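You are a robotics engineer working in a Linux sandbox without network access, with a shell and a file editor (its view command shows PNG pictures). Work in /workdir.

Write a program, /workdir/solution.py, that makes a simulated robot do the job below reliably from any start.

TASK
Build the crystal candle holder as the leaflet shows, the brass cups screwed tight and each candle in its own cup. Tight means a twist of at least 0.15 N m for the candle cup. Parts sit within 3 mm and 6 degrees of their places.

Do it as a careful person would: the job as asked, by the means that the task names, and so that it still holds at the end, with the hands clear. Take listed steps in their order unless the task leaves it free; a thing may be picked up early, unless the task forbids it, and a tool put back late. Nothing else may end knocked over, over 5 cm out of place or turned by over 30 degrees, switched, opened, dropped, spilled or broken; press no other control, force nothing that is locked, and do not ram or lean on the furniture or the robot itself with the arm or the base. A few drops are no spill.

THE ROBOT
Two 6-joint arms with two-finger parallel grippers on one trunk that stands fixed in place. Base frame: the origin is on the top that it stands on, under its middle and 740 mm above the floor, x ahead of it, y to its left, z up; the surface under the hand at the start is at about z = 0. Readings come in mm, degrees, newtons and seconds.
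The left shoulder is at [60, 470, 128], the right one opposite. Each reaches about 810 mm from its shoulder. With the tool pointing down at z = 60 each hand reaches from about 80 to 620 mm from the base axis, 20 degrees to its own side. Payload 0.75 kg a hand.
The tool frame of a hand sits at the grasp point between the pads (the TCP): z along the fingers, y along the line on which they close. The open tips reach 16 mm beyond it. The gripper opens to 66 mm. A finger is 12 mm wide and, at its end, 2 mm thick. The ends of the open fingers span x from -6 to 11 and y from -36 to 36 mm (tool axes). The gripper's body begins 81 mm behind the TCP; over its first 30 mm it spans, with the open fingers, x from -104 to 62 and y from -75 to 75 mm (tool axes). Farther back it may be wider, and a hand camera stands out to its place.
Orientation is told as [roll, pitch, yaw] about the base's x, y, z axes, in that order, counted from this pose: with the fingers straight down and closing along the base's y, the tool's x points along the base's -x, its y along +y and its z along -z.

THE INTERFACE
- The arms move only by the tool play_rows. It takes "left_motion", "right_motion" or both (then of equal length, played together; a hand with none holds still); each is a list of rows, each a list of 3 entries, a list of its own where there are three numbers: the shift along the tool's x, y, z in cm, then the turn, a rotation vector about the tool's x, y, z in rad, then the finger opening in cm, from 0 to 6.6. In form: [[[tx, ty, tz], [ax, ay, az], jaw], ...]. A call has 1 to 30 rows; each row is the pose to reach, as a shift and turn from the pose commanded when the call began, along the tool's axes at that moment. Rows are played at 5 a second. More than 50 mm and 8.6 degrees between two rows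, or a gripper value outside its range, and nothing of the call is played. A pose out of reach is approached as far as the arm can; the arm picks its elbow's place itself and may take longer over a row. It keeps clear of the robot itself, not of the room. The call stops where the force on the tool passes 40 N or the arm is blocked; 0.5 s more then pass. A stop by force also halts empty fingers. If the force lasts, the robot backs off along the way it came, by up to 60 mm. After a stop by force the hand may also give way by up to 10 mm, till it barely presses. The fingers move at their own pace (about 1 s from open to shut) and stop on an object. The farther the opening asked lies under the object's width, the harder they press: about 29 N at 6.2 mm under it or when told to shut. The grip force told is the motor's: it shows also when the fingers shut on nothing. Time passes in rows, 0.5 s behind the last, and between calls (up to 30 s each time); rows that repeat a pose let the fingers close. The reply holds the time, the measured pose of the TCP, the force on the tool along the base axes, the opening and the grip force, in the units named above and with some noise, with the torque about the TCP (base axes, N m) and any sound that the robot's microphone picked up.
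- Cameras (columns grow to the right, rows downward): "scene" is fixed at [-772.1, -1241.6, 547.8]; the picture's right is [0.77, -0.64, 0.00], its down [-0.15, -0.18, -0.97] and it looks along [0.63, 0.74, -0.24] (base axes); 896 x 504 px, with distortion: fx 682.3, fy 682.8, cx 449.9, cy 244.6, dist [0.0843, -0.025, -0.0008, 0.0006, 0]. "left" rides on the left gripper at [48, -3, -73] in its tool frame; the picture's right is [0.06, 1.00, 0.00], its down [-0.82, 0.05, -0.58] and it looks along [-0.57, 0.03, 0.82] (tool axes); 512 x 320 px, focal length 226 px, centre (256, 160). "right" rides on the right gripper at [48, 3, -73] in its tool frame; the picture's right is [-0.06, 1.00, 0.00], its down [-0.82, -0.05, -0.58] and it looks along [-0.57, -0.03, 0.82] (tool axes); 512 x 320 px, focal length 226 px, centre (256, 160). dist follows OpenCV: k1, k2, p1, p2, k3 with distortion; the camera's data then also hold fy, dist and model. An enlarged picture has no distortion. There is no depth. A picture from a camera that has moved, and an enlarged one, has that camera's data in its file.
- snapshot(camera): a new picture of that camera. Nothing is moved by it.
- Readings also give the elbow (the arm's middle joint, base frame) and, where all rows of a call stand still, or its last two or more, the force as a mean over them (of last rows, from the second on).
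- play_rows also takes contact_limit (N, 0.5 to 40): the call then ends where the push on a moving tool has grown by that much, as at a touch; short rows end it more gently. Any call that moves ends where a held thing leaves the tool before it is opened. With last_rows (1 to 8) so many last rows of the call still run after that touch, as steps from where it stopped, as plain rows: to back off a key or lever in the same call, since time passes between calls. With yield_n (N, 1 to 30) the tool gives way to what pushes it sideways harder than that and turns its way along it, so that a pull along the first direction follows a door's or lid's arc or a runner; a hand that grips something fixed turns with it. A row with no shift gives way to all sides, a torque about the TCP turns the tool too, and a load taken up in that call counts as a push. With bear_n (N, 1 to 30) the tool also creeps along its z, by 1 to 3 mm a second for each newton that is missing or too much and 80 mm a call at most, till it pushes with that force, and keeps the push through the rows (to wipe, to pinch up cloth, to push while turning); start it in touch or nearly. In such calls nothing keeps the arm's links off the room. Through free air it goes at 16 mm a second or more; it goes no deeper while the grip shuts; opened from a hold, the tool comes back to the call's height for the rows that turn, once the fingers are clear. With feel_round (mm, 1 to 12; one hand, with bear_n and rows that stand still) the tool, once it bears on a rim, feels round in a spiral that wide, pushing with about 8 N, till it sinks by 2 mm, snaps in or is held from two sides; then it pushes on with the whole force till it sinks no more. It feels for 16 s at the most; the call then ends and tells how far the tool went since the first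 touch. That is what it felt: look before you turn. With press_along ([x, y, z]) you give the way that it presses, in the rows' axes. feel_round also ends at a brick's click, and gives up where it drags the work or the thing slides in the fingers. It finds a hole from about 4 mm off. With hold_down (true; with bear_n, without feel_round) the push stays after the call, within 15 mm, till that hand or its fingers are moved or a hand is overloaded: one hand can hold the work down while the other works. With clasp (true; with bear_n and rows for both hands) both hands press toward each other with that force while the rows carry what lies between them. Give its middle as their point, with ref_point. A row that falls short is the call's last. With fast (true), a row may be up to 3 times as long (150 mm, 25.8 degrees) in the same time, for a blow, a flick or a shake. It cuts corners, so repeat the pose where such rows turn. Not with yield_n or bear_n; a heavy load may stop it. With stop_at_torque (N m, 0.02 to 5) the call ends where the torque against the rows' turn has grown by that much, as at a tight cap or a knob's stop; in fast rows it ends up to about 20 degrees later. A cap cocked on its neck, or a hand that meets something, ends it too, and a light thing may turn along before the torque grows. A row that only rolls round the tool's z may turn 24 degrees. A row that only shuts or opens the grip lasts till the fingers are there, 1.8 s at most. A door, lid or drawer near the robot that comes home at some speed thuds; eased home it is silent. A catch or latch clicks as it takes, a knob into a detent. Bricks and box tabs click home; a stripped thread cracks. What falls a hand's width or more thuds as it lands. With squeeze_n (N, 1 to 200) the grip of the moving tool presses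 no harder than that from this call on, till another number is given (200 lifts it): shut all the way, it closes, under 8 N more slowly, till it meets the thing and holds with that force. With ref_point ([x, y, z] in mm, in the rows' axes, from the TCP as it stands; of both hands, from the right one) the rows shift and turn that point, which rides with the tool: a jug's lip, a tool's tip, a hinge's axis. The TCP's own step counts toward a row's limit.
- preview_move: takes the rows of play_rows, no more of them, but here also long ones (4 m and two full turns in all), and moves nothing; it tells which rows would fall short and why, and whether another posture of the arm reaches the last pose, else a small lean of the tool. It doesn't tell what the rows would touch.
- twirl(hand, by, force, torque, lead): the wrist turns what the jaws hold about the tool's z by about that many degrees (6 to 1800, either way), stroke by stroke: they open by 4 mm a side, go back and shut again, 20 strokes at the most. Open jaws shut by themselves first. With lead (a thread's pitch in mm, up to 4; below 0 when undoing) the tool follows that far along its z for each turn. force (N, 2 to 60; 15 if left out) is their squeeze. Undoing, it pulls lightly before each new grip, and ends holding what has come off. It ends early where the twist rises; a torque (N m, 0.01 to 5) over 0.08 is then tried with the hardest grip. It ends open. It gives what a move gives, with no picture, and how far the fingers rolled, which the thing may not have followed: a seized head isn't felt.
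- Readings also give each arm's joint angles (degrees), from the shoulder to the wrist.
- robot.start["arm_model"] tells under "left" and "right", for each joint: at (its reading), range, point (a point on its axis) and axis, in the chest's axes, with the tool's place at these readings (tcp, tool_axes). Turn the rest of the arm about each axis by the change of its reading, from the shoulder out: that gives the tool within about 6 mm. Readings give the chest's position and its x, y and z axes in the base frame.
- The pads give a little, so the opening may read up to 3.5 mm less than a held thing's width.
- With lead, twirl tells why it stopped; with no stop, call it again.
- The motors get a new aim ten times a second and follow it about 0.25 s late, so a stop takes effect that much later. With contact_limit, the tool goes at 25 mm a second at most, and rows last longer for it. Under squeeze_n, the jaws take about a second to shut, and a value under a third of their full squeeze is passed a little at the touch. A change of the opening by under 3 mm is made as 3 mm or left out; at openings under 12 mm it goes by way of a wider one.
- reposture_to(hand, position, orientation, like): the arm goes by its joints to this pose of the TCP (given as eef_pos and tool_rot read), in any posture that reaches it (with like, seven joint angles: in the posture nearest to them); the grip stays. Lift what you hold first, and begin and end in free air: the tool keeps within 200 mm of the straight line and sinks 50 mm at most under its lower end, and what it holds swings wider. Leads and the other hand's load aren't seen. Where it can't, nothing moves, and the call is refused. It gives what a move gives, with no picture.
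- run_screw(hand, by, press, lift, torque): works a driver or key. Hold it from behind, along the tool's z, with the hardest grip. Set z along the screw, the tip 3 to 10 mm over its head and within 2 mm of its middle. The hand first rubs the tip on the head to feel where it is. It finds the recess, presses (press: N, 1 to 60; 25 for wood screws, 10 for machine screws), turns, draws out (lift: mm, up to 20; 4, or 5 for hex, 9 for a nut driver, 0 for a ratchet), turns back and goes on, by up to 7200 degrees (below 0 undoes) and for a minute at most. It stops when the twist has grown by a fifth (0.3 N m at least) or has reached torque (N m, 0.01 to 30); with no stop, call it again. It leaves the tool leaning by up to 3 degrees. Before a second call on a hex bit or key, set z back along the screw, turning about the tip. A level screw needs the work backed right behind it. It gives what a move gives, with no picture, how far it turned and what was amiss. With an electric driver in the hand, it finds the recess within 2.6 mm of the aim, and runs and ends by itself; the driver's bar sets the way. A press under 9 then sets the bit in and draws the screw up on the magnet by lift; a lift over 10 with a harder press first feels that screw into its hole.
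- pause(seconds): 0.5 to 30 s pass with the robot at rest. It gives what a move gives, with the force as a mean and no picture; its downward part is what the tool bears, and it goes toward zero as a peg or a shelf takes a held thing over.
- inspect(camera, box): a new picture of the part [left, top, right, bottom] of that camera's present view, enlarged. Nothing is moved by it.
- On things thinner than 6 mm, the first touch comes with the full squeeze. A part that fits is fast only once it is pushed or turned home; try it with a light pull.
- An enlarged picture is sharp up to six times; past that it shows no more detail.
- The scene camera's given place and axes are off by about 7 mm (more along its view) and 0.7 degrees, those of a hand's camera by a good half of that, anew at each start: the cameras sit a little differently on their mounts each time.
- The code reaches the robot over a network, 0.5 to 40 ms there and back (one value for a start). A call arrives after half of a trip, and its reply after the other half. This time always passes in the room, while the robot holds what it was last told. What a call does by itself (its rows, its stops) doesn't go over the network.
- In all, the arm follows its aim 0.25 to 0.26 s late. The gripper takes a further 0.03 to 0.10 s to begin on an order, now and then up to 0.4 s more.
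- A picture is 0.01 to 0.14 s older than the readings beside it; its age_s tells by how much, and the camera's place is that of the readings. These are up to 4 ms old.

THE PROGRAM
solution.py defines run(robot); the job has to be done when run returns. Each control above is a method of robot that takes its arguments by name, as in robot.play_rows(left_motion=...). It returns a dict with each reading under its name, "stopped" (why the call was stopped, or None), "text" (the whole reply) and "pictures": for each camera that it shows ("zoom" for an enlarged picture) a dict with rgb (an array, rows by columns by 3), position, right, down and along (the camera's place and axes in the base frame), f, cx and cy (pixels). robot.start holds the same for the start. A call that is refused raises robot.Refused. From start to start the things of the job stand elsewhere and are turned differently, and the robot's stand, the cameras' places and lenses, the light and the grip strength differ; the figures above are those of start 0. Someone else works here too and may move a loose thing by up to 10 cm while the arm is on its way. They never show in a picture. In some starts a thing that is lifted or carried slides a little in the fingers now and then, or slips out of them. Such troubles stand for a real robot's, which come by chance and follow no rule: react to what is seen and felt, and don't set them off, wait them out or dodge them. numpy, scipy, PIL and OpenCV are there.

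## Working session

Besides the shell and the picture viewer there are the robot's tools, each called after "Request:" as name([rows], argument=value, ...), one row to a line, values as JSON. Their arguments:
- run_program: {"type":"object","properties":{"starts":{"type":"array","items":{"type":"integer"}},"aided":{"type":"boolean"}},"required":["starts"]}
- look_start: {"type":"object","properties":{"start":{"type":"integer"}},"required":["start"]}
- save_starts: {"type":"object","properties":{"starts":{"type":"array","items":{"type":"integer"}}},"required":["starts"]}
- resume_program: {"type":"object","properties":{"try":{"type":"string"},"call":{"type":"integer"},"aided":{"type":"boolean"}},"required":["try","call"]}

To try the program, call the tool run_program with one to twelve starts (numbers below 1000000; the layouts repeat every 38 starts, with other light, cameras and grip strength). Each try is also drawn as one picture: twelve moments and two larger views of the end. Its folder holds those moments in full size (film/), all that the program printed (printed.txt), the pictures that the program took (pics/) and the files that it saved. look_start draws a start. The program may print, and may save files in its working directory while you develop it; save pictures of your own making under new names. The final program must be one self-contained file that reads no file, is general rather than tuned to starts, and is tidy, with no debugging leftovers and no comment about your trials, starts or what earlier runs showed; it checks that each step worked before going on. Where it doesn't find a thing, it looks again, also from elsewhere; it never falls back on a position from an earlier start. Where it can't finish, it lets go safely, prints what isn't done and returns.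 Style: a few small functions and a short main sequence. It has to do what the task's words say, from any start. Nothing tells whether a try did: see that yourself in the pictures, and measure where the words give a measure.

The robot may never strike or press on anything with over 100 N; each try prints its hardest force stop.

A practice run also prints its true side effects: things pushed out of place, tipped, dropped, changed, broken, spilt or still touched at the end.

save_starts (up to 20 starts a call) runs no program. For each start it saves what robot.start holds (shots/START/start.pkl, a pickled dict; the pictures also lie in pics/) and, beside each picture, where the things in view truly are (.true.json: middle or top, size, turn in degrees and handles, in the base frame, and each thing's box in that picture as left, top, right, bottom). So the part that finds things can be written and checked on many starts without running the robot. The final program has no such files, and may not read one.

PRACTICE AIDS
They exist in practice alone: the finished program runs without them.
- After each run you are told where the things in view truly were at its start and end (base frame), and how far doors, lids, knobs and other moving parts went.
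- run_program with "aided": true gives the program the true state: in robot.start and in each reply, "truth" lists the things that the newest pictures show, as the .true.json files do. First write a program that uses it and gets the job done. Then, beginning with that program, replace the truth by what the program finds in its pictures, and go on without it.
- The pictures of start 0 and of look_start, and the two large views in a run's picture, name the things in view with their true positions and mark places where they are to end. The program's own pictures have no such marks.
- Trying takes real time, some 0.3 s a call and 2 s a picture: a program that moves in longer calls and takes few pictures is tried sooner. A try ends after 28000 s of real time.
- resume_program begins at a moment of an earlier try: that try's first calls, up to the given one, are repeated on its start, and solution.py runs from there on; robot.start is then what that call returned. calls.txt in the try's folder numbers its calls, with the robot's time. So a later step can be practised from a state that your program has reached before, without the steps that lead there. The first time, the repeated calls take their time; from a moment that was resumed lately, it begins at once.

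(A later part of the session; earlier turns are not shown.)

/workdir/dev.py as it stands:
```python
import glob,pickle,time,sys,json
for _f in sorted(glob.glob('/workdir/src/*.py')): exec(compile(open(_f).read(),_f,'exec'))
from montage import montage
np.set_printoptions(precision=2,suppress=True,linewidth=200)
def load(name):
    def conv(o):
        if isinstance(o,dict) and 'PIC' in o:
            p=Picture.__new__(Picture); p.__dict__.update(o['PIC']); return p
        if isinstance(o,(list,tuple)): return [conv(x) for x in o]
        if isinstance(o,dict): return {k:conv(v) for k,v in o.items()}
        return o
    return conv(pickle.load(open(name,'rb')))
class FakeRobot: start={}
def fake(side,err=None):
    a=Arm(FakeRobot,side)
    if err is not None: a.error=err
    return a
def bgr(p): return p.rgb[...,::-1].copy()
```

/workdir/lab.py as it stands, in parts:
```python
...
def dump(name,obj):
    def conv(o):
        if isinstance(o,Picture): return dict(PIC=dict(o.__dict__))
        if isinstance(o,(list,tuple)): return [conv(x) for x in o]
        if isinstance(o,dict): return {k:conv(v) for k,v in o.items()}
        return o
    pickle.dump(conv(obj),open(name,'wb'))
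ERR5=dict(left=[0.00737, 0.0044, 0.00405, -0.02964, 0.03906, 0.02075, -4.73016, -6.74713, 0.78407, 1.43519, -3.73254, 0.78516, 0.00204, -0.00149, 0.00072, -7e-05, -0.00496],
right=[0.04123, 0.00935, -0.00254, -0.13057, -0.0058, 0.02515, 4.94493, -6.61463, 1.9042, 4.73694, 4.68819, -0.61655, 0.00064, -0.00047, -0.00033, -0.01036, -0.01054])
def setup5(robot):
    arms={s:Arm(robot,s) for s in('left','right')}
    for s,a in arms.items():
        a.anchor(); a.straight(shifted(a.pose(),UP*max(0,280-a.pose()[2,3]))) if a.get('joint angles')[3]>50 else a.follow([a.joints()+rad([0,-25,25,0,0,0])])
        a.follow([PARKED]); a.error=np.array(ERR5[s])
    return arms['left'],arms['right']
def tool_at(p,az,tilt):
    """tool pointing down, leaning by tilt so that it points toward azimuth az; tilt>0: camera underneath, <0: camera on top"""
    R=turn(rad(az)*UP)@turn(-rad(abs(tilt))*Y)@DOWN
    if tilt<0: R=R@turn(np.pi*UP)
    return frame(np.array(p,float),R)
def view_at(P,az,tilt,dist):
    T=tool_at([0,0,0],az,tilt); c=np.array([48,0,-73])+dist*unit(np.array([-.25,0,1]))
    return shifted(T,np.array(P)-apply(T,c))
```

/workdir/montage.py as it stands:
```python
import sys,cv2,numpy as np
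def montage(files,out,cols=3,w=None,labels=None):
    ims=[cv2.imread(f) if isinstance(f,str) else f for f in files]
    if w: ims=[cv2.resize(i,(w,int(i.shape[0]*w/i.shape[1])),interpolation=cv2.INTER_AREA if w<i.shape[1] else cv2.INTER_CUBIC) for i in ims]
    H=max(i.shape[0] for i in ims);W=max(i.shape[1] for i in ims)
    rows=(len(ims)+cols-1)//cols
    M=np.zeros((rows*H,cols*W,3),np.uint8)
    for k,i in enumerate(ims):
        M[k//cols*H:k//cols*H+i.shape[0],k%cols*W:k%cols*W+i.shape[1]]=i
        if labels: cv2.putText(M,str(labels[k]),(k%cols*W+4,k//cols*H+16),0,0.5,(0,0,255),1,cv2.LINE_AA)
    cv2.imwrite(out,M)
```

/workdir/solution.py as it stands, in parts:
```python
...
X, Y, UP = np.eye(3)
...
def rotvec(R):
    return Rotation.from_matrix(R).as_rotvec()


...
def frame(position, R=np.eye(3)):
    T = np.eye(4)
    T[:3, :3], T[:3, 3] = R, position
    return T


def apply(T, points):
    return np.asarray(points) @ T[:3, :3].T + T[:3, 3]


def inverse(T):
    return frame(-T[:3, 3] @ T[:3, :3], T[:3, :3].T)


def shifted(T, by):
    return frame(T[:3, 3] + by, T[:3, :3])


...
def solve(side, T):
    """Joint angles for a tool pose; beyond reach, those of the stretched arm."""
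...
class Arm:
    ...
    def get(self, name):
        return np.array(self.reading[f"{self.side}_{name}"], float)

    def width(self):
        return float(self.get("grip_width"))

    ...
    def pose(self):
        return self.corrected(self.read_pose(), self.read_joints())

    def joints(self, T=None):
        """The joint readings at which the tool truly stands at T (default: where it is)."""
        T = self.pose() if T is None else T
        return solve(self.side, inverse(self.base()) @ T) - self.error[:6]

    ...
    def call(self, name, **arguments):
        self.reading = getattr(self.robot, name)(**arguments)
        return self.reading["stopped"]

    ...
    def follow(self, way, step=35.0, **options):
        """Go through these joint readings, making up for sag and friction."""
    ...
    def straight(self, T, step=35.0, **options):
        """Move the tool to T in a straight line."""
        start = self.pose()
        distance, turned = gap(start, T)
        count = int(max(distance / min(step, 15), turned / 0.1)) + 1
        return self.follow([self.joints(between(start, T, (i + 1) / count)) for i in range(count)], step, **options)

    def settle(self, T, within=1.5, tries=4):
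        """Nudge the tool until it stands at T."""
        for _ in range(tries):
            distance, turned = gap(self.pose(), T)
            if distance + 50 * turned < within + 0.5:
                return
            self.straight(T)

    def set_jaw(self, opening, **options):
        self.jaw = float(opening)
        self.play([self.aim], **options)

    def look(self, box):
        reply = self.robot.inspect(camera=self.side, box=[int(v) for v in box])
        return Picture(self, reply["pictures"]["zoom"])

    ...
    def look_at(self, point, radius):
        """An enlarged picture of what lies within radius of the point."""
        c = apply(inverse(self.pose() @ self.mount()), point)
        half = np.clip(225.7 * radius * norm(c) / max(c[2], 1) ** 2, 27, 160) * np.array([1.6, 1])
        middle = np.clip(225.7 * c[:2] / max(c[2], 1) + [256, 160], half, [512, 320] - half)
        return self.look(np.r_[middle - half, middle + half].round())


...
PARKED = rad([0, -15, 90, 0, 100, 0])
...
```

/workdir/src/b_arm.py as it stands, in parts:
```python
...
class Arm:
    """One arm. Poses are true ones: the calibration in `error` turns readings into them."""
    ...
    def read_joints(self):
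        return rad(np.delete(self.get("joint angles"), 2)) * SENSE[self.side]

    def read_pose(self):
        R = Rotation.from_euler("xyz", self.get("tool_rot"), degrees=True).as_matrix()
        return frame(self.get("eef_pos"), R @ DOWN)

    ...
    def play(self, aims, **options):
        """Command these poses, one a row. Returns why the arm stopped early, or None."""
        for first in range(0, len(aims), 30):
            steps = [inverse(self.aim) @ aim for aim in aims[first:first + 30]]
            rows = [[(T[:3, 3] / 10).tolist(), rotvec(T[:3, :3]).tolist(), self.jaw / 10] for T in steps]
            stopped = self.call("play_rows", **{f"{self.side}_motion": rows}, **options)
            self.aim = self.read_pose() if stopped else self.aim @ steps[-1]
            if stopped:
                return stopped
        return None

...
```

View /workdir/v/m.png

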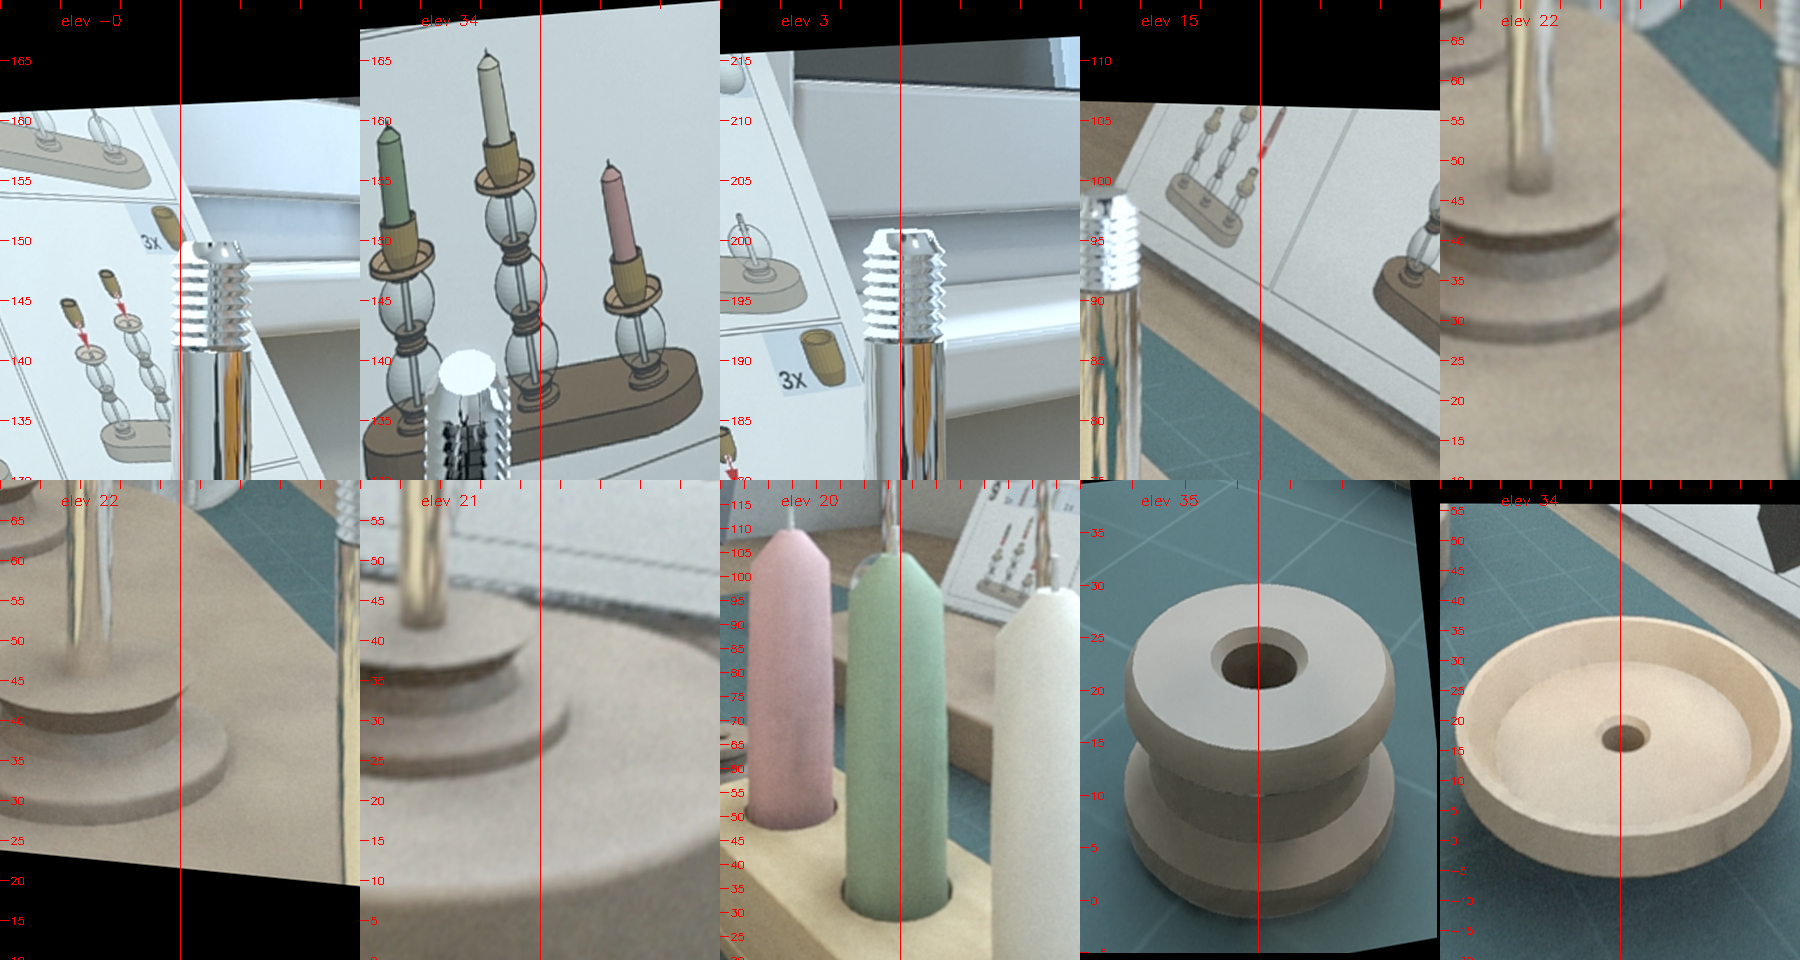

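```bash
cd /workdir; python - <<'E'
s=open('lab.py').read()
s=s.replace("a.error=np.array(ERR5[s])","a.error=np.array(ERR5[s]); a.error[6:8]-=dict(left=(-14.5,-9.7),right=(5.8,-10.3))[s]")
s+='''
def go(a,T,z=260):
    here=a.pose()
    if here[2,3]<z-5: a.straight(shifted(here,UP*(z-here[2,3])))
    a.follow([a.joints(shifted(T,UP*max(0,z-T[2,3])))]); a.straight(T); a.settle(T)
def tell(a,txt,T=None):
    print(txt,a.side,'t',a.reading['time_s'],'pos',a.pose()[:3,3],'' if T is None else ('off',a.pose()[:3,3]-T[:3,3],np.degrees(rotvec(T[:3,:3].T@a.pose()[:3,:3]))),'F',a.get('contact_force'),'w',a.width(),a.get('finger_force'),a.reading['stopped'])
def grab(a,T,width,**o):
    a.set_jaw(min(66,width+16))
    pre=shifted(T,-T[:3,2]*35); go(a,pre); a.straight(T,step=8); a.settle(T,within=.7); tell(a,'at',T)
    a.set_jaw(0,**o); tell(a,'shut',T); a.straight(shifted(T,UP*40),step=10); tell(a,'lift')
def drop(a,T,width):
    go(a,shifted(T,UP*20)); a.straight(shifted(T,UP*.5),step=4); tell(a,'down',T); a.set_jaw(min(66,width+12)); a.straight(shifted(T,-T[:3,2]*40),step=10)
'''
open('lab.py','w').write(s)
E
cat > exp.py <<'E'
def run(robot):
    L,R=setup5(robot); C={}
    def show(a,b,name,T,c,width,az,**o):
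        held=apply(inverse(T),c)
        grab(a,T,width,**o)
        S=frame([250,0,230],T[:3,:3]); go(a,S)
        a.call('pause',seconds=.5); C[name+'_own']=[a.look_at(apply(a.pose(),held),width*.75),a.look([0,0,512,320])]
        for tilt,dz in ((80,0),(110,0)):
            P=apply(a.pose(),held); V=view_at(P,az,tilt,190); q=b.joints(V); print(np.degrees(q))
            b.follow([b.joints(shifted(V,-V[:3,2]*40))]); b.straight(V); b.call('pause',seconds=.5)
            C.setdefault(name,[]).append(b.look_at(P,width*.75)); C.setdefault(name+'_at',[]).append(a.pose()@inverse(T)@frame(c))
        b.straight(shifted(V,-V[:3,2]*40)); b.follow([PARKED])
        drop(a,T,width); a.straight(shifted(a.pose(),UP*180)); a.follow([PARKED])
    show(L,R,'ball',tool_at([262,461,19],-60,30),np.array([262,461,19.]),45,50)
    show(L,R,'spool',tool_at([395,280,23],-60,30),np.array([395,280,16.]),26,50)
    show(R,L,'dish',tool_at([450,-130,27],60,0),np.array([450,-130,16.]),54,-50)
    show(R,L,'cup',tool_at([451,-212,40],60,0),np.array([451,-212,26.]),30,-50)
    dump('close.pkl',C)
E
cat src/*.py lab.py exp.py > solution.py
```

```text
(no output)
```

Request:
run_program(starts=[5], aided=true)

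```text
start 5: the program crashed; ended at 100 s after 69 calls; force stops 0; side effects: ch spool2 is still touched; picture: runs/010_start5/film.png
truly, at the start (base frame, mm): crystal ball middle [463.0, 264.0, 28.0], turned 111.0 degrees; spool spacer middle [124.0, 17.0, 7.0], turned -34.0 degrees; crystal ball middle [108.0, 122.0, 19.0], turned -103.0 degrees; drip dish middle [79.0, -81.0, 7.0], turned -133.0 degrees; green candle middle [270.0, -7.0, 59.0], turned -90.0 degrees; crystal ball middle [90.0, 314.0, 19.0], turned -172.0 degrees; spool spacer middle [287.0, 120.0, 16.0], turned 78.0 degrees; crystal ball middle [262.0, 461.0, 19.0], turned -160.0 degrees; spool spacer middle [395.0, 280.0, 16.0], turned 145.0 degrees; crystal ball middle [379.0, 344.0, 28.0], turned -36.0 degrees; drip dish middle [327.0, -147.0, 16.0], turned -173.0 degrees; cream candle middle [270.0, -52.0, 59.0], turned -90.0 degrees; crystal ball middle [408.0, 463.0, 19.0], turned 26.0 degrees; drip dish middle [450.0, -130.0, 16.0], turned -90.0 degrees; pink candle middle [270.0, 38.0, 59.0], turned -90.0 degrees; candle cup middle [608.0, -167.0, 17.0], turned -43.0 degrees
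truly, at the end (base frame, mm): crystal ball middle [463.0, 264.0, 28.0], turned 111.0 degrees; spool spacer middle [124.0, 17.0, 7.0], turned -34.0 degrees; crystal ball middle [108.0, 122.0, 19.0], turned -103.0 degrees; drip dish middle [79.0, -81.0, 7.0], turned -133.0 degrees; green candle middle [270.0, -7.0, 59.0], turned -90.0 degrees; crystal ball middle [90.0, 314.0, 19.0], turned -172.0 degrees; spool spacer middle [287.0, 120.0, 16.0], turned 78.0 degrees; crystal ball middle [261.0, 460.0, 19.0], turned -157.0 degrees; spool spacer middle [403.0, 278.0, 16.0], turned 147.0 degrees; crystal ball middle [379.0, 344.0, 28.0], turned -36.0 degrees; drip dish middle [327.0, -147.0, 16.0], turned -173.0 degrees; cream candle middle [270.0, -52.0, 59.0], turned -90.0 degrees; crystal ball middle [408.0, 463.0, 19.0], turned 26.0 degrees; drip dish middle [450.0, -130.0, 16.0], turned -90.0 degrees; pink candle middle [270.0, 38.0, 59.0], turned -90.0 degrees; candle cup middle [608.0, -167.0, 17.0], turned -43.0 degrees
), array([ 0.26,  0.25, -0.22])) F [0.2 1.3 2.2] w 60.9 0.1 None
shut left t 24.4 pos [255.21 468.8   35.01] ('off', array([-6.79,  7.8 , 16.01]), array([ 0.37,  0.36, -0.4 ])) F [1.5 0.6 1.1] w 42.6 19.5 None
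lift left t 26.1 pos [262.66 472.08  83.08]  F [-0.4  0.5 -4.5] w 42.6 19.6 None
[  87.62  -16.18  135.53 -102.17   42.4   123.3 ]
[  86.08   14.7   142.91 -136.47   92.84  165.88]
down left t 74.6 pos [256.37 468.53  37.36] ('off', array([-5.63,  7.53, 18.36]), array([ 0.12, -0.15, -0.65])) F [-2.9  2.1  9.7] w 41.8 19.0 None
at left t 98.9 pos [394.53 293.78  37.45] ('off', array([-0.47, 13.78, 14.45]), array([-1.05,  1.56,  0.42])) F [-0.8  0.9  1.3] w 41.8 0.0 None
shut left t 100.2 pos [395.96 292.75  39.44] ('off', array([ 0.96, 12.75, 16.44]), array([-1.25,  1.06,  0.24])) F [-3.9  2.4  6.2] w 0.0 15.6 None
Traceback (most recent call last):
  File "solution.py", line 471, in run
    show(L,R,'spool',tool_at([395,280,23],-60,30),np.array([395,280,16.]),26,50)
    ~~~~^^^^^^^^^^^^^^^^^^^^^^^^^^^^^^^^^^^^^^^^^^^^^^^^^^^^^^^^^^^^^^^^^^^^^^^^
  File "solution.py", line 461, in show
    grab(a,T,width,**o)
    ~~~~^^^^^^^^^^^^^^^
  File "solution.py", line 454, in grab
    a.set_jaw(0,**o); tell(a,'shut',T); a.straight(shifted(T,UP*40),step=10); tell(a,'lift')
                                        ~~~~~~~~~~^^^^^^^^^^^^^^^^^^^^^^^^^^
  File "solution.py", line 255, in straight
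    return self.follow([self.joints(between(start, T, (i + 1) / count)) for i in range(count)], step, **options)
           ~~~~~~~~~~~^^^^^^^^^^^^^^^^^^^^^^^^^^^^^^^^^^^^^^^^^^^^^^^^^^^^^^^^^^^^^^^^^^^^^^^^^^^^^^^^^^^^^^^^^^
  File "solution.py", line 248, in follow
    return self.play(aims, **options)
           ~~~~~~~~~^^^^^^^^^^^^^^^^^
  File "solution.py", line 230, in play
    stopped = self.call("play_rows", **{f"{self.side}_motion": rows}, **options)
  File "solution.py", line 212, in call
    self.reading = getattr(self.robot, name)(**arguments)
                   ~~~~~~~~~~~~~~~~~~~~~~~~~^^^^^^^^^^^^^
Refused: row 1 steps farther than a row can; nothing moved
```

```bash
cd /workdir; cat runs/010_start5/printed.txt | head -12; cut -c1-220 runs/010_start5/calls.txt | sed -n 1,75p
```

```text
at left t 22.8 pos [255.34 469.09  35.33] ('off', array([-6.66,  8.09, 16.33]), array([ 0.26,  0.25, -0.22])) F [0.2 1.3 2.2] w 60.9 0.1 None
shut left t 24.4 pos [255.21 468.8   35.01] ('off', array([-6.79,  7.8 , 16.01]), array([ 0.37,  0.36, -0.4 ])) F [1.5 0.6 1.1] w 42.6 19.5 None
lift left t 26.1 pos [262.66 472.08  83.08]  F [-0.4  0.5 -4.5] w 42.6 19.6 None
[  87.62  -16.18  135.53 -102.17   42.4   123.3 ]
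[  86.08   14.7   142.91 -136.47   92.84  165.88]
down left t 74.6 pos [256.37 468.53  37.36] ('off', array([-5.63,  7.53, 18.36]), array([ 0.12, -0.15, -0.65])) F [-2.9  2.1  9.7] w 41.8 19.0 None
at left t 98.9 pos [394.53 293.78  37.45] ('off', array([-0.47, 13.78, 14.45]), array([-1.05,  1.56,  0.42])) F [-0.8  0.9  1.3] w 41.8 0.0 None
shut left t 100.2 pos [395.96 292.75  39.44] ('off', array([ 0.96, 12.75, 16.44]), array([-1.25,  1.06,  0.24])) F [-3.9  2.4  6.2] w 0.0 15.6 None
Traceback (most recent call last):
1 1.0 s pause
2 1.7 s reposture_to
3 2.5 s play_rows
4 3.8 s play_rows
5 4.8 s pause
6 5.5 s reposture_to
7 7.2 s play_rows
8 8.1 s play_rows
9 9.1 s play_rows
10 11.4 s play_rows
11 14.9 s play_rows
12 15.6 s play_rows
13 16.3 s play_rows
14 17.0 s play_rows
15 17.8 s play_rows
16 19.1 s play_rows
17 20.0 s play_rows
18 20.9 s play_rows
19 21.8 s play_rows
20 22.8 s play_rows
21 24.4 s play_rows
22 26.1 s play_rows
23 29.0 s play_rows
24 33.5 s play_rows
25 34.9 s play_rows
26 35.7 s play_rows
27 36.4 s play_rows
28 37.1 s play_rows
29 37.8 s play_rows
30 38.8 s pause
31 38.8 s inspect
32 38.9 s inspect
33 43.4 s play_rows
34 44.5 s play_rows
35 45.5 s pause
36 45.5 s inspect
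37 47.2 s play_rows
38 48.4 s play_rows
39 49.4 s pause
40 49.4 s inspect
41 50.5 s play_rows
42 57.1 s play_rows
43 58.8 s play_rows
44 59.9 s play_rows
45 64.2 s play_rows
46 68.2 s play_rows
47 69.2 s play_rows
48 70.1 s play_rows
49 71.0 s play_rows
50 71.9 s play_rows
51 74.6 s play_rows
52 75.5 s play_rows
53 77.3 s play_rows
54 80.4 s play_rows
55 82.7 s play_rows
56 83.6 s play_rows
57 86.1 s play_rows
58 89.7 s play_rows
59 90.6 s play_rows
60 91.5 s play_rows
61 92.4 s play_rows
62 93.3 s play_rows
63 95.3 s play_rows
64 96.2 s play_rows
65 97.1 s play_rows
66 98.0 s play_rows
67 98.9 s play_rows
68 100.2 s play_rows
```

```bash
cd /workdir; python - <<'E'
s=open('src/b_arm.py').read()
s=s.replace("self.aim = self.read_pose() if stopped else self.aim @ steps[-1]","self.aim = self.read_pose() if stopped else aims[first:first + 30][-1]")
open('src/b_arm.py','w').write(s)
s=open('lab.py').read()
s+='''
_call=Arm.call
LOG=[]
def logged(self,name,**k):
    r=_call(self,name,**k)
    LOG.append(name)
    open('log.txt','a').write(f"{len(LOG)} {self.side} {name} { {a:b for a,b in k.items() if 'motion' not in a} } rows {len(k.get(self.side+'_motion',[]))} q {np.degrees(self.read_joints())} prev aim {None if self.aim is None else np.degrees(solve(self.side,self.aim))} || {self.reading['text'][:self.reading['text'].find('time_s')]!r}\\n")
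    return r
Arm.call=logged
'''
open('lab.py','w').write(s)
import pickle
m=pickle.load(open('shots/5/start.pkl','rb'))['arm_model']['left']
print(m)
E
cat src/*.py lab.py exp.py > solution.py
```

```text
{'at': [27.07, -3.1, 0.0, 86.6, 0.1, 97.66, 26.88], 'range': [[-175.0, 175.0], [-104.0, 70.0], [0.0, 0.0], [2.0, 178.0], [-175.0, 175.0], [-105.0, 126.0], [-175.0, 175.0]], 'point': [[60.0, 470.0, -48.0], [60.0, 470.0, 0.0], [60.0, 470.0, 0.0], [98.5, 450.3, 302.8], [275.5, 359.9, 325.4], [363.9, 314.6, 336.8], [362.0, 315.5, 232.0]], 'axis': [[0.0, 0.0, -1.0], [0.4551, 0.8904, 0.0], [0.0, 0.0, 0.0], [0.4551, 0.8904, 0.0], [-0.8847, 0.4522, -0.1132], [0.4553, 0.8903, -0.0017], [0.0188, -0.0078, 0.9998]], 'slides': [False, False, False, False, False, False, False], 'tcp': [360.2, 316.2, 137.1], 'tool_axes': [[-0.9998, 0.0028, 0.0181], [0.003, 1.0, 0.0077], [-0.018, 0.0078, -0.9998]]}
```

Request:
run_program(starts=[5], aided=true)

```text
start 5: the program ran to its end; ended at 269 s after 169 calls; force stops 0; side effects: none; picture: runs/011_start5/film.png
truly, at the start (base frame, mm): crystal ball middle [463.0, 264.0, 28.0], turned 111.0 degrees; spool spacer middle [124.0, 17.0, 7.0], turned -34.0 degrees; crystal ball middle [108.0, 122.0, 19.0], turned -103.0 degrees; drip dish middle [79.0, -81.0, 7.0], turned -133.0 degrees; green candle middle [270.0, -7.0, 59.0], turned -90.0 degrees; crystal ball middle [90.0, 314.0, 19.0], turned -172.0 degrees; spool spacer middle [287.0, 120.0, 16.0], turned 78.0 degrees; crystal ball middle [262.0, 461.0, 19.0], turned -160.0 degrees; spool spacer middle [395.0, 280.0, 16.0], turned 145.0 degrees; crystal ball middle [379.0, 344.0, 28.0], turned -36.0 degrees; drip dish middle [327.0, -147.0,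 16.0], turned -173.0 degrees; cream candle middle [270.0, -52.0, 59.0], turned -90.0 degrees; crystal ball middle [408.0, 463.0, 19.0], turned 26.0 degrees; drip dish middle [450.0, -130.0, 16.0], turned -90.0 degrees; pink candle middle [270.0, 38.0, 59.0], turned -90.0 degrees; candle cup middle [608.0, -167.0, 17.0], turned -43.0 degrees
truly, at the end (base frame, mm): crystal ball middle [463.0, 264.0, 28.0], turned 111.0 degrees; spool spacer middle [124.0, 17.0, 7.0], turned -34.0 degrees; crystal ball middle [108.0, 122.0, 19.0], turned -103.0 degrees; drip dish middle [79.0, -81.0, 7.0], turned -133.0 degrees; green candle middle [270.0, -7.0, 59.0], turned -90.0 degrees; crystal ball middle [90.0, 314.0, 19.0], turned -172.0 degrees; spool spacer middle [287.0, 120.0, 16.0], turned 78.0 degrees; crystal ball middle [256.0, 459.0, 19.0], turned -159.0 degrees; spool spacer middle [398.0, 279.0, 16.0], turned 143.0 degrees; crystal ball middle [379.0, 344.0, 28.0], turned -36.0 degrees; drip dish middle [327.0, -147.0, 16.0], turned -173.0 degrees; cream candle middle [270.0, -52.0, 59.0], turned -90.0 degrees; crystal ball middle [408.0, 463.0, 19.0], turned 26.0 degrees; drip dish middle [451.0, -128.0, 16.0], turned -91.0 degrees; pink candle middle [270.0, 38.0, 59.0], turned -90.0 degrees; candle cup middle [608.0, -167.0, 17.0], turned -43.0 degrees
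t 19.0 pos [252.24 468.57  35.19] ('off', array([-9.76,  7.57, 16.19]), array([ 1.33,  0.02, -0.23])) F [ 2.   1.2 -0.2] w 60.9 0.0 None
shut left t 20.6 pos [251.54 468.16  34.91] ('off', array([-10.46,   7.16,  15.91]), array([ 1.44,  0.02, -0.41])) F [0.9 1.5 0.8] w 42.3 19.9 None
lift left t 22.4 pos [259.26 472.04  83.39]  F [-0.7  1.  -2.9] w 42.3 20.2 None
[ 88.99 -16.43 134.58 -99.85  43.16 121.05]
[  87.4    13.62  142.59 -135.3    92.01  164.64]
down left t 70.9 pos [251.29 469.33  36.77] ('off', array([-10.71,   8.33,  17.77]), array([ 1.5 ,  0.22, -0.31])) F [-0.7  0.5  1.1] w 42.3 20.0 None
at left t 95.5 pos [392.93 292.75  41.73] ('off', array([-2.07, 12.75, 18.73]), array([-0.79,  0.58,  0.5 ])) F [-1.   0.4  1.2] w 42.3 0.1 None
shut left t 96.8 pos [392.52 291.49  41.33] ('off', array([-2.48, 11.49, 18.33]), array([-0.64,  0.59,  0.58])) F [-3.6  1.5  3.3] w 0.0 15.6 None
lift left t 98.5 pos [392.58 290.31  89.49]  F [-0.4  0.3 -3.4] w 0.0 16.2 None
[  88.38  -16.17  134.9  -100.93   42.83  122.12]
[  86.82   14.21  142.59 -135.82   92.35  165.18]
down left t 142.8 pos [390.8  293.15  39.91] ('off', array([-4.2 , 13.15, 16.91]), array([-0.09,  1.07,  0.69])) F [-1.6  1.6  2.9] w 0.0 15.4 None
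at right t 163.0 pos [ 449.46 -129.87   27.04] ('off', array([-0.54,  0.13,  0.04]), array([ 0.02, -0.3 , -0.23])) F [ 0.  -1.3  1. ] w 66.1 0.1 None
shut right t 164.7 pos [ 449.45 -131.08   26.36] ('off', array([-0.55, -1.08, -0.64]), array([ 0.12,  0.12, -0.39])) F [0.1 0.8 6.2] w 52.8 20.0 None
lift right t 166.5 pos [ 450.15 -130.38   66.32]  F [-0.8 -0.6 -2.7] w 52.8 20.3 None
[ -94.14  -14.39  135.94  110.22   43.56 -126.66]
[ -92.24   17.28  142.51  142.62   92.51 -168.35]
down right t 203.6 pos [ 450.27 -129.55   27.16] ('off', array([0.27, 0.45, 0.16]), array([-0.04, -0.07,  0.33])) F [0.6 0.8 0.4] w 52.8 19.8 None
at right t 221.1 pos [ 451.03 -211.36   40.11] ('off', array([0.03, 0.64, 0.11]), array([-0.05, -0.13,  0.26])) F [-1.7 -0.7  1.3] w 45.8 0.1 None
shut right t 222.2 pos [ 451.28 -211.76   39.97] ('off', array([ 0.28,  0.24, -0.03]), array([ 0.04, -0.1 , -0.04])) F [-1.3  0.2  2.3] w 29.6 19.8 None
lift right t 223.9 pos [ 450.5  -213.14   77.73]  F [ 0.5  0.5 -3.5] w 29.6 19.8 None
[ -94.    -13.7   135.94  110.96   43.67 -127.61]
[ -92.12   18.1   142.11  142.7    92.81 -168.64]
down right t 261.6 pos [ 451.29 -211.66   40.77] ('off', array([0.29, 0.34, 0.77]), array([ 0.14, -0.3 , -0.05])) F [ 0.6 -0.7  0. ] w 29.3 19.7 None
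```

```bash
cd /workdir; sed -n '11,22p;52,62p' runs/011_start5/log.txt | cut -c1-420
```

```text
11 left play_rows {} rows 15 q [ 33.5 -21.3 155.  -35.5  52.6 116.8] prev aim [ 33.27 -38.51 121.4  -28.71  94.49  89.07] || ''
12 left play_rows {} rows 5 q [ 31.1 -18.5 156.5 -38.5  48.5 118.6] prev aim [ 33.46 -21.49 155.21 -36.01  52.63 117.26] || ''
13 left play_rows {} rows 2 q [ 31.1 -18.5 156.5 -37.8  49.1 118.3] prev aim [ 26.86 -14.04 158.09 -43.96  42.23 122.14] || ''
14 left play_rows {} rows 2 q [ 31.1 -18.5 156.5 -37.7  49.1 118.2] prev aim [ 25.92 -12.54 158.81 -44.45  41.64 122.69] || ''
15 left play_rows {} rows 2 q [ 31.1 -18.5 156.6 -37.7  49.1 118.2] prev aim [ 25.92 -12.54 158.81 -44.45  41.64 122.69] || ''
16 left play_rows {} rows 2 q [ 31.1 -18.5 156.6 -37.7  49.1 118.2] prev aim [ 25.92 -12.54 158.81 -44.45  41.64 122.69] || ''
17 left play_rows {} rows 1 q [ 31.1 -18.5 156.6 -37.7  49.2 118.1] prev aim [ 25.92 -12.54 158.81 -44.45  41.64 122.69] || ''
18 left play_rows {} rows 6 q [ 31.2 -27.8 151.2 -33.1  59.4 109.6] prev aim [ 25.92 -12.54 158.81 -44.45  41.64 122.69] || ''
19 left play_rows {} rows 12 q [ 35.  -36.6 116.8 -29.   98.3  90.2] prev aim [ 25.89 -24.57 153.37 -36.1   52.42 109.87] || ''
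20 left play_rows {} rows 20 q [-72.4   7.3  75.1   8.2  65.2 -14. ] prev aim [ 29.9  -37.27 120.74 -28.99  93.03  87.92] || ''
21 left play_rows {} rows 4 q [-71.1   8.1  82.6   8.3  58.6 -14.6] prev aim [-72.67   8.82  75.69   8.02  60.74 -14.63] || ''
22 left play_rows {} rows 1 q [-71.1   8.4  82.    7.9  58.8 -14. ] prev aim [-71.31  10.25  82.99   7.69  55.02 -14.81] || ''
52 left play_rows {} rows 2 q [-17.7  -3.3 131.8 -34.   31.9  69.1] prev aim [-20.41   1.49 131.1  -39.82  27.37  73.43] || ''
53 left play_rows {} rows 2 q [-17.7  -3.4 131.8 -33.8  31.9  68.9] prev aim [-20.41   1.49 131.42 -39.82  27.37  73.43] || ''
54 left play_rows {} rows 2 q [-17.5  -3.4 131.8 -34.5  32.   69.3] prev aim [-20.41   1.49 131.67 -39.82  27.37  73.43] || ''
55 left play_rows {} rows 9 q [-19.8   3.1 131.5 -40.   26.2  74.2] prev aim [-20.41   1.49 131.84 -39.82  27.37  73.43] || ''
56 left play_rows {} rows 2 q [-20.    3.2 131.  -39.4  25.9  73.6] prev aim [-22.65   8.14 130.15 -46.8   22.19  79.53] || ''
57 left play_rows {} rows 2 q [-19.9   3.2 130.7 -39.4  26.   73.5] prev aim [-22.65   8.14 129.61 -46.8   22.19  79.53] || ''
58 left play_rows {} rows 2 q [-19.9   3.  131.2 -39.8  26.2  73.8] prev aim [-22.65   8.14 129.56 -46.8   22.19  79.53] || ''
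59 left play_rows {} rows 2 q [-19.9   2.9 131.2 -39.4  26.   73.4] prev aim [-22.65   8.14 130.69 -46.8   22.19  79.53] || ''
60 left play_rows {} rows 1 q [-20.1   3.  131.2 -39.4  25.8  73.3] prev aim [-22.65   8.14 130.15 -46.8   22.19  79.53] || ''
61 left play_rows {} rows 6 q [-20.2  -3.6 127.8 -30.8  33.5  63.1] prev aim [-22.65   8.14 130.15 -46.8   22.19  79.53] || ''
62 left play_rows {} rows 12 q [-18.9 -15.1 100.1 -17.7  69.2  44.1] prev aim [-22.64  -0.24 127.35 -35.43  29.28  66.34] || ''
```

```bash
cd /workdir; cat > t.py <<'E'
from dev import *
C=load('runs/011_start5/close.pkl')
ims=[];lab=[]
for k,v in C.items():
    if k.endswith('_at') or k.startswith('spool'): continue
    for i,p in enumerate(v): ims.append(bgr(p)); lab.append(f'{k}{i}')
montage(ims,'v/m.png',4,w=480,labels=lab)
E
python t.py
```

```text
(no output)
```

View /workdir/v/m.png

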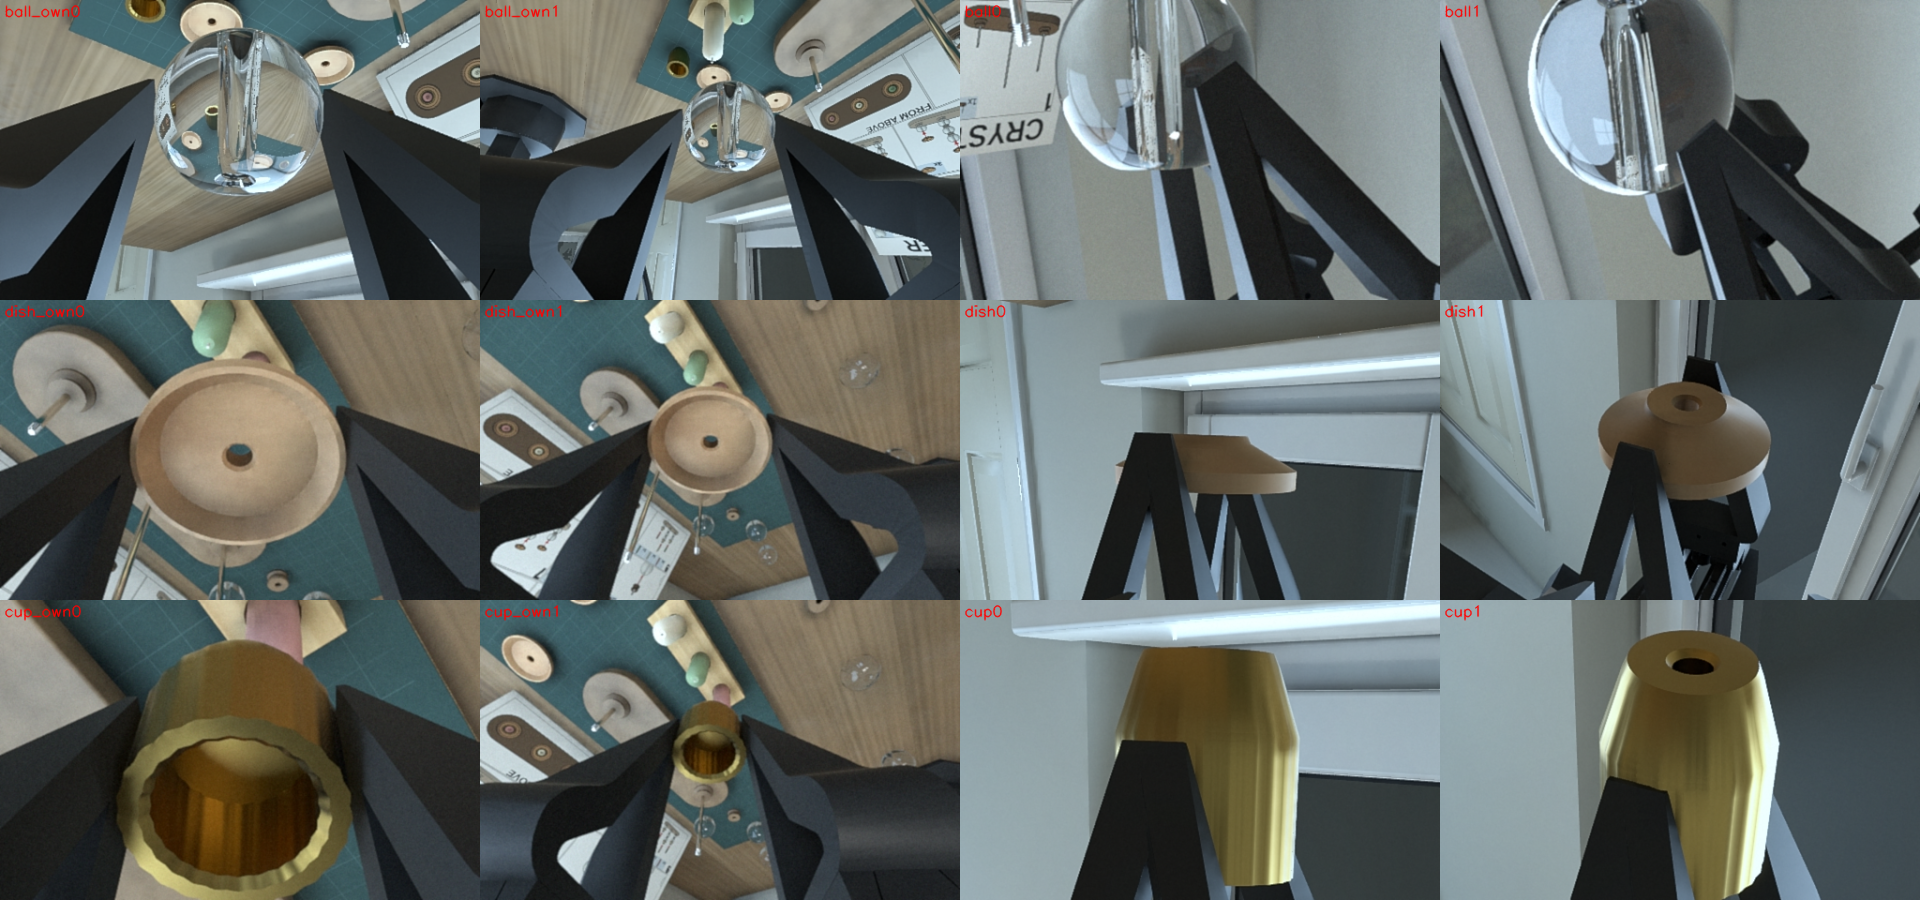

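```bash
cd /workdir; python - <<'E'
s=open('lab.py').read()
s=s.replace("""{self.reading['text'][:self.reading['text'].find('time_s')]!r}""","""{[l for l in self.reading['text'].splitlines() if not l.startswith(('left_','right_','chest','time_s'))]} {k.get(self.side+'_motion',[''])[-1]}""")
open('lab.py','w').write(s)
E
cat > exp.py <<'E'
def run(robot):
    L,R=setup5(robot); C={}
    T=tool_at([262,461,19],-60,30)
    L.set_jaw(61); pre=shifted(T,-T[:3,2]*35); go(L,pre); tell(L,'pre',pre)
    print(robot.preview_move(left_motion=[[[0,0,z],[0,0,0],6.1] for z in (.7,1.4,2.1,2.8,3.5)])['text'])
    L.straight(T,step=8); tell(L,'at',T); print(L.reading['text'])
E
cat src/*.py lab.py exp.py > solution.py
```

```text
(no output)
```

Request:
run_program(starts=[5])

```text
start 5: the program ran to its end; ended at 19 s after 17 calls; force stops 0; side effects: none; picture: runs/012_start5/film.png
truly, at the start (base frame, mm): crystal ball middle [463.0, 264.0, 28.0], turned 111.0 degrees; spool spacer middle [124.0, 17.0, 7.0], turned -34.0 degrees; crystal ball middle [108.0, 122.0, 19.0], turned -103.0 degrees; drip dish middle [79.0, -81.0, 7.0], turned -133.0 degrees; green candle middle [270.0, -7.0, 59.0], turned -90.0 degrees; crystal ball middle [90.0, 314.0, 19.0], turned -172.0 degrees; spool spacer middle [287.0, 120.0, 16.0], turned 78.0 degrees; crystal ball middle [262.0, 461.0, 19.0], turned -160.0 degrees; spool spacer middle [395.0, 280.0, 16.0], turned 145.0 degrees; crystal ball middle [379.0, 344.0, 28.0], turned -36.0 degrees; drip dish middle [327.0, -147.0, 16.0], turned -173.0 degrees; cream candle middle [270.0, -52.0, 59.0], turned -90.0 degrees; crystal ball middle [408.0, 463.0, 19.0], turned 26.0 degrees; drip dish middle [450.0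, -130.0, 16.0], turned -90.0 degrees; pink candle middle [270.0, 38.0, 59.0], turned -90.0 degrees; candle cup middle [608.0, -167.0, 17.0], turned -43.0 degrees
truly, at the end (base frame, mm): crystal ball middle [463.0, 264.0, 28.0], turned 111.0 degrees; spool spacer middle [124.0, 17.0, 7.0], turned -34.0 degrees; crystal ball middle [108.0, 122.0, 19.0], turned -103.0 degrees; drip dish middle [79.0, -81.0, 7.0], turned -133.0 degrees; green candle middle [270.0, -7.0, 59.0], turned -90.0 degrees; crystal ball middle [90.0, 314.0, 19.0], turned -172.0 degrees; spool spacer middle [287.0, 120.0, 16.0], turned 78.0 degrees; crystal ball middle [262.0, 461.0, 19.0], turned -160.0 degrees; spool spacer middle [395.0, 280.0, 16.0], turned 145.0 degrees; crystal ball middle [379.0, 344.0, 28.0], turned -36.0 degrees; drip dish middle [327.0, -147.0, 16.0], turned -173.0 degrees; cream candle middle [270.0, -52.0, 59.0], turned -90.0 degrees; crystal ball middle [408.0, 463.0, 19.0], turned 26.0 degrees; drip dish middle [450.0, -130.0, 16.0], turned -90.0 degrees; pink candle middle [270.0, 38.0, 59.0], turned -90.0 degrees; candle cup middle [608.0, -167.0, 17.0], turned -43.0 degrees
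pre left t 17.9 pos [251.41 475.52  51.52] ('off', array([-1.84, -0.63,  2.21]), array([ 0.52, -0.23, -0.18])) F [-0.5  0.1  1.9] w 60.9 0.1 None
left hand would fall short: row 4, 5 (row 4: the arm would meet the robot's body; short by 10.0 mm and 0.0 degrees; no clear posture reaches the last pose from here; it does with the tool turned by [-7.0, 12.0, -7.0] degrees about the base axes)
at left t 19.2 pos [255.95 467.13  35.73] ('off', array([-6.05,  6.13, 16.73]), array([ 0.62,  0.17, -0.14])) F [0.9 1.5 2.3] w 60.9 0.0 None
time_s: 19.2
left_eef_pos: [248.9, 472.0, 31.9]
left_tool_rot: [0.9, -27.5, -60.3]
left_contact_force: [0.9, 1.5, 2.3]
left_wrist_torque: [0.03, 0.05, -0.04]
left_grip_width: 60.9
left_finger_force: 0.0
left_joint angles: [-29.8, -18.7, 0.0, 156.5, 38.2, 48.2, -117.4]
left_elbow: [26.0, 450.0, 431.0]
left hand out of reach, approached as far as the arm can: row 4 (row 4: the arm would meet the robot's body; short by 8.0 mm and 0.0 degrees)
right_eef_pos: [347.1, -470.3, 313.1]
right_tool_rot: [0.0, -5.3, 0.2]
right_contact_force: [2.0, 0.2, 0.3]
right_wrist_torque: [-0.01, 0.02, 0.01]
right_grip_width: 66.1
right_finger_force: 0.0
right_joint angles: [-0.1, -15.1, 0.0, 89.9, 0.1, 100.0, -0.3]
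right_elbow: [39.1, -470.0, 433.0]
left joints allow a turn about the tool's z of: [0.0, -110.0]
chest position: [-0.1, 0.2, 128.2]
chest axes: [[1.0, 0.0, 0.0], [0.0, 1.0, 0.0], [0.0, 0.0, 1.0]]
```

```bash
cd /workdir; cat > exp.py <<'E'
import re
def run(robot):
    L,R=setup5(robot)
    def probe(a,xy,az,tilt):
        zs=[200,120]+list(np.arange(76,-6,-3.))
        Ts=[inverse(a.aim)@tool_at([*xy,z],az,tilt) for z in zs]
        rows=[[(T[:3,3]/10).tolist(),rotvec(T[:3,:3]).tolist(),6.6] for T in Ts]
        try: t=robot.preview_move(**{a.side+'_motion':rows})['text']
        except robot.Refused as e: t=str(e)
        m=re.search(r'\(row (\d+): ([^;)]*)',t)
        print(a.side,xy,az,tilt,np.degrees(solve(a.side,tool_at([*xy,20],az,tilt))).round(),(zs[int(m[1])-1],m[2]) if m else t[:60])
    for tilt in (0,10,20,30,45,60,90): probe(L,(400,300),-26,tilt)
    for tilt in (0,30,45): probe(L,(500,200),-26,tilt)
    for tilt in (0,15,30,45): probe(L,(395,280),-60,tilt)
    for tilt in (0,30,45): probe(L,(300,100),-57,tilt)
    for tilt in (-1,-20,-30,-45,-60): probe(L,(450,250),-60,tilt)
    for xy in ((260,470),(220,470),(190,470),(170,470),(150,470),(60,330),(60,300),(100,100),(60,60),(0,100)): probe(L,xy,np.degrees(np.arctan2(xy[1]-470,xy[0]-60)),0)
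    for tilt in (0,30,45): probe(R,(400,-300),26,tilt)
E
cat src/*.py lab.py exp.py > solution.py
```

```text
(no output)
```

Request:
run_program(starts=[5], aided=true)

```text
start 5: the program ran to its end; ended at 9 s after 43 calls; force stops 0; side effects: none; picture: runs/013_start5/film.png
truly, at the start (base frame, mm): crystal ball middle [463.0, 264.0, 28.0], turned 111.0 degrees; spool spacer middle [124.0, 17.0, 7.0], turned -34.0 degrees; crystal ball middle [108.0, 122.0, 19.0], turned -103.0 degrees; drip dish middle [79.0, -81.0, 7.0], turned -133.0 degrees; green candle middle [270.0, -7.0, 59.0], turned -90.0 degrees; crystal ball middle [90.0, 314.0, 19.0], turned -172.0 degrees; spool spacer middle [287.0, 120.0, 16.0], turned 78.0 degrees; crystal ball middle [262.0, 461.0, 19.0], turned -160.0 degrees; spool spacer middle [395.0, 280.0, 16.0], turned 145.0 degrees; crystal ball middle [379.0, 344.0, 28.0], turned -36.0 degrees; drip dish middle [327.0, -147.0, 16.0], turned -173.0 degrees; cream candle middle [270.0, -52.0, 59.0], turned -90.0 degrees; crystal ball middle [408.0, 463.0, 19.0], turned 26.0 degrees; drip dish middle [450.0, -130.0, 16.0], turned -90.0 degrees; pink candle middle [270.0, 38.0, 59.0], turned -90.0 degrees; candle cup middle [608.0, -167.0, 17.0], turned -43.0 degrees
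truly, at the end (base frame, mm): crystal ball middle [463.0, 264.0, 28.0], turned 111.0 degrees; spool spacer middle [124.0, 17.0, 7.0], turned -34.0 degrees; crystal ball middle [108.0, 122.0, 19.0], turned -103.0 degrees; drip dish middle [79.0, -81.0, 7.0], turned -133.0 degrees; green candle middle [270.0, -7.0, 59.0], turned -90.0 degrees; crystal ball middle [90.0, 314.0, 19.0], turned -172.0 degrees; spool spacer middle [287.0, 120.0, 16.0], turned 78.0 degrees; crystal ball middle [262.0, 461.0, 19.0], turned -160.0 degrees; spool spacer middle [395.0, 280.0, 16.0], turned 145.0 degrees; crystal ball middle [379.0, 344.0, 28.0], turned -36.0 degrees; drip dish middle [327.0, -147.0, 16.0], turned -173.0 degrees; cream candle middle [270.0, -52.0, 59.0], turned -90.0 degrees; crystal ball middle [408.0, 463.0, 19.0], turned 26.0 degrees; drip dish middle [450.0, -130.0, 16.0], turned -90.0 degrees; pink candle middle [270.0, 38.0, 59.0], turned -90.0 degrees; candle cup middle [608.0, -167.0, 17.0], turned -43.0 degrees
.  70.  -6.] every row is in reach
left (500, 200) -26 30 [-33.  25. 103.   9.  23. -14.] every row is in reach
left (500, 200) -26 45 [ -34.   23.  114.  109.    6. -115.] every row is in reach
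left (395, 280) -60 0 [-30.  17. 110.   0.  54.  30.] every row is in reach
left (395, 280) -60 15 [-25.  11. 120. -14.  37.  45.] every row is in reach
left (395, 280) -60 30 [-20.   8. 130. -48.  26.  81.] every row is in reach
left (395, 280) -60 45 [-14.  10. 137. -94.  30. 130.] every row is in reach
left (300, 100) -57 0 [-57.  26.  95.   0.  59.  -0.] every row is in reach
left (300, 100) -57 30 [-57.  14. 121.   0.  15.  -0.] every row is in reach
left (300, 100) -57 45 [ -57.   13.  132.  180.   10. -180.] every row is in reach
left (450, 250) -60 -1 [ -29.   26.   94.   -1.   59. -149.] every row is in reach
left (450, 250) -60 -20 [ -24.   19.  109.  -19.   37. -130.] every row is in reach
left (450, 250) -60 -30 [ -21.   17.  116.  -40.   29. -109.] every row is in reach
left (450, 250) -60 -45 [-17.  18. 124. -86.  29. -61.] every row is in reach
left (450, 250) -60 -60 [ -13.   22.  129. -114.   44.  -30.] every row is in reach
left (260, 470) 0.0 0 [  0. -13. 149.   0.  45.   0.] every row is in reach
left (220, 470) 0.0 0 [  0. -22. 156.   0.  46.   0.] (np.float64(10.0), "the arm would meet the robot's body")
left (190, 470) 0.0 0 [  0. -29. 161.   0.  48.   0.] (np.float64(43.0), "the arm would meet the robot's body")
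left (170, 470) 0.0 0 [  0. -35. 164.   0.  51.   0.] (np.float64(76.0), "the arm would meet the robot's body")
left (150, 470) 0.0 0 [  0. -42. 167.   0.  55.   0.] (np.float64(76.0), "the arm would meet the robot's body")
left (60, 330) -90.0 0 [-90. -27. 159.   0.  47.  -0.] (np.float64(13.0), "the arm would meet the robot's body")
left (60, 300) -90.0 0 [-90. -19. 154.   0.  45.   0.] (np.float64(1.0), "the arm would meet the robot's body")
left (100, 100) -83.8298249049704 0 [-84.  15. 113.   0.  52.   0.] every row is in reach
left (60, 60) -90.0 0 [-90.  21. 103.   0.  56.   0.] (np.float64(40.0), "the arm would meet the robot's body")
left (0, 100) -99.21102654081668 0 [-99.  15. 112.   0.  53.   0.] (120, "the arm would meet the robot's body")
right (400, -300) 26 0 [ 27.  16. 111.   0.  53.   1.] every row is in reach
right (400, -300) 26 30 [ 27.   5. 135.  -2.  10.   3.] every row is in reach
right (400, -300) 26 45 [  27.    6.  144. -178.   15.  178.] (np.float64(76.0), "the arm can't take that pose from this posture")
```

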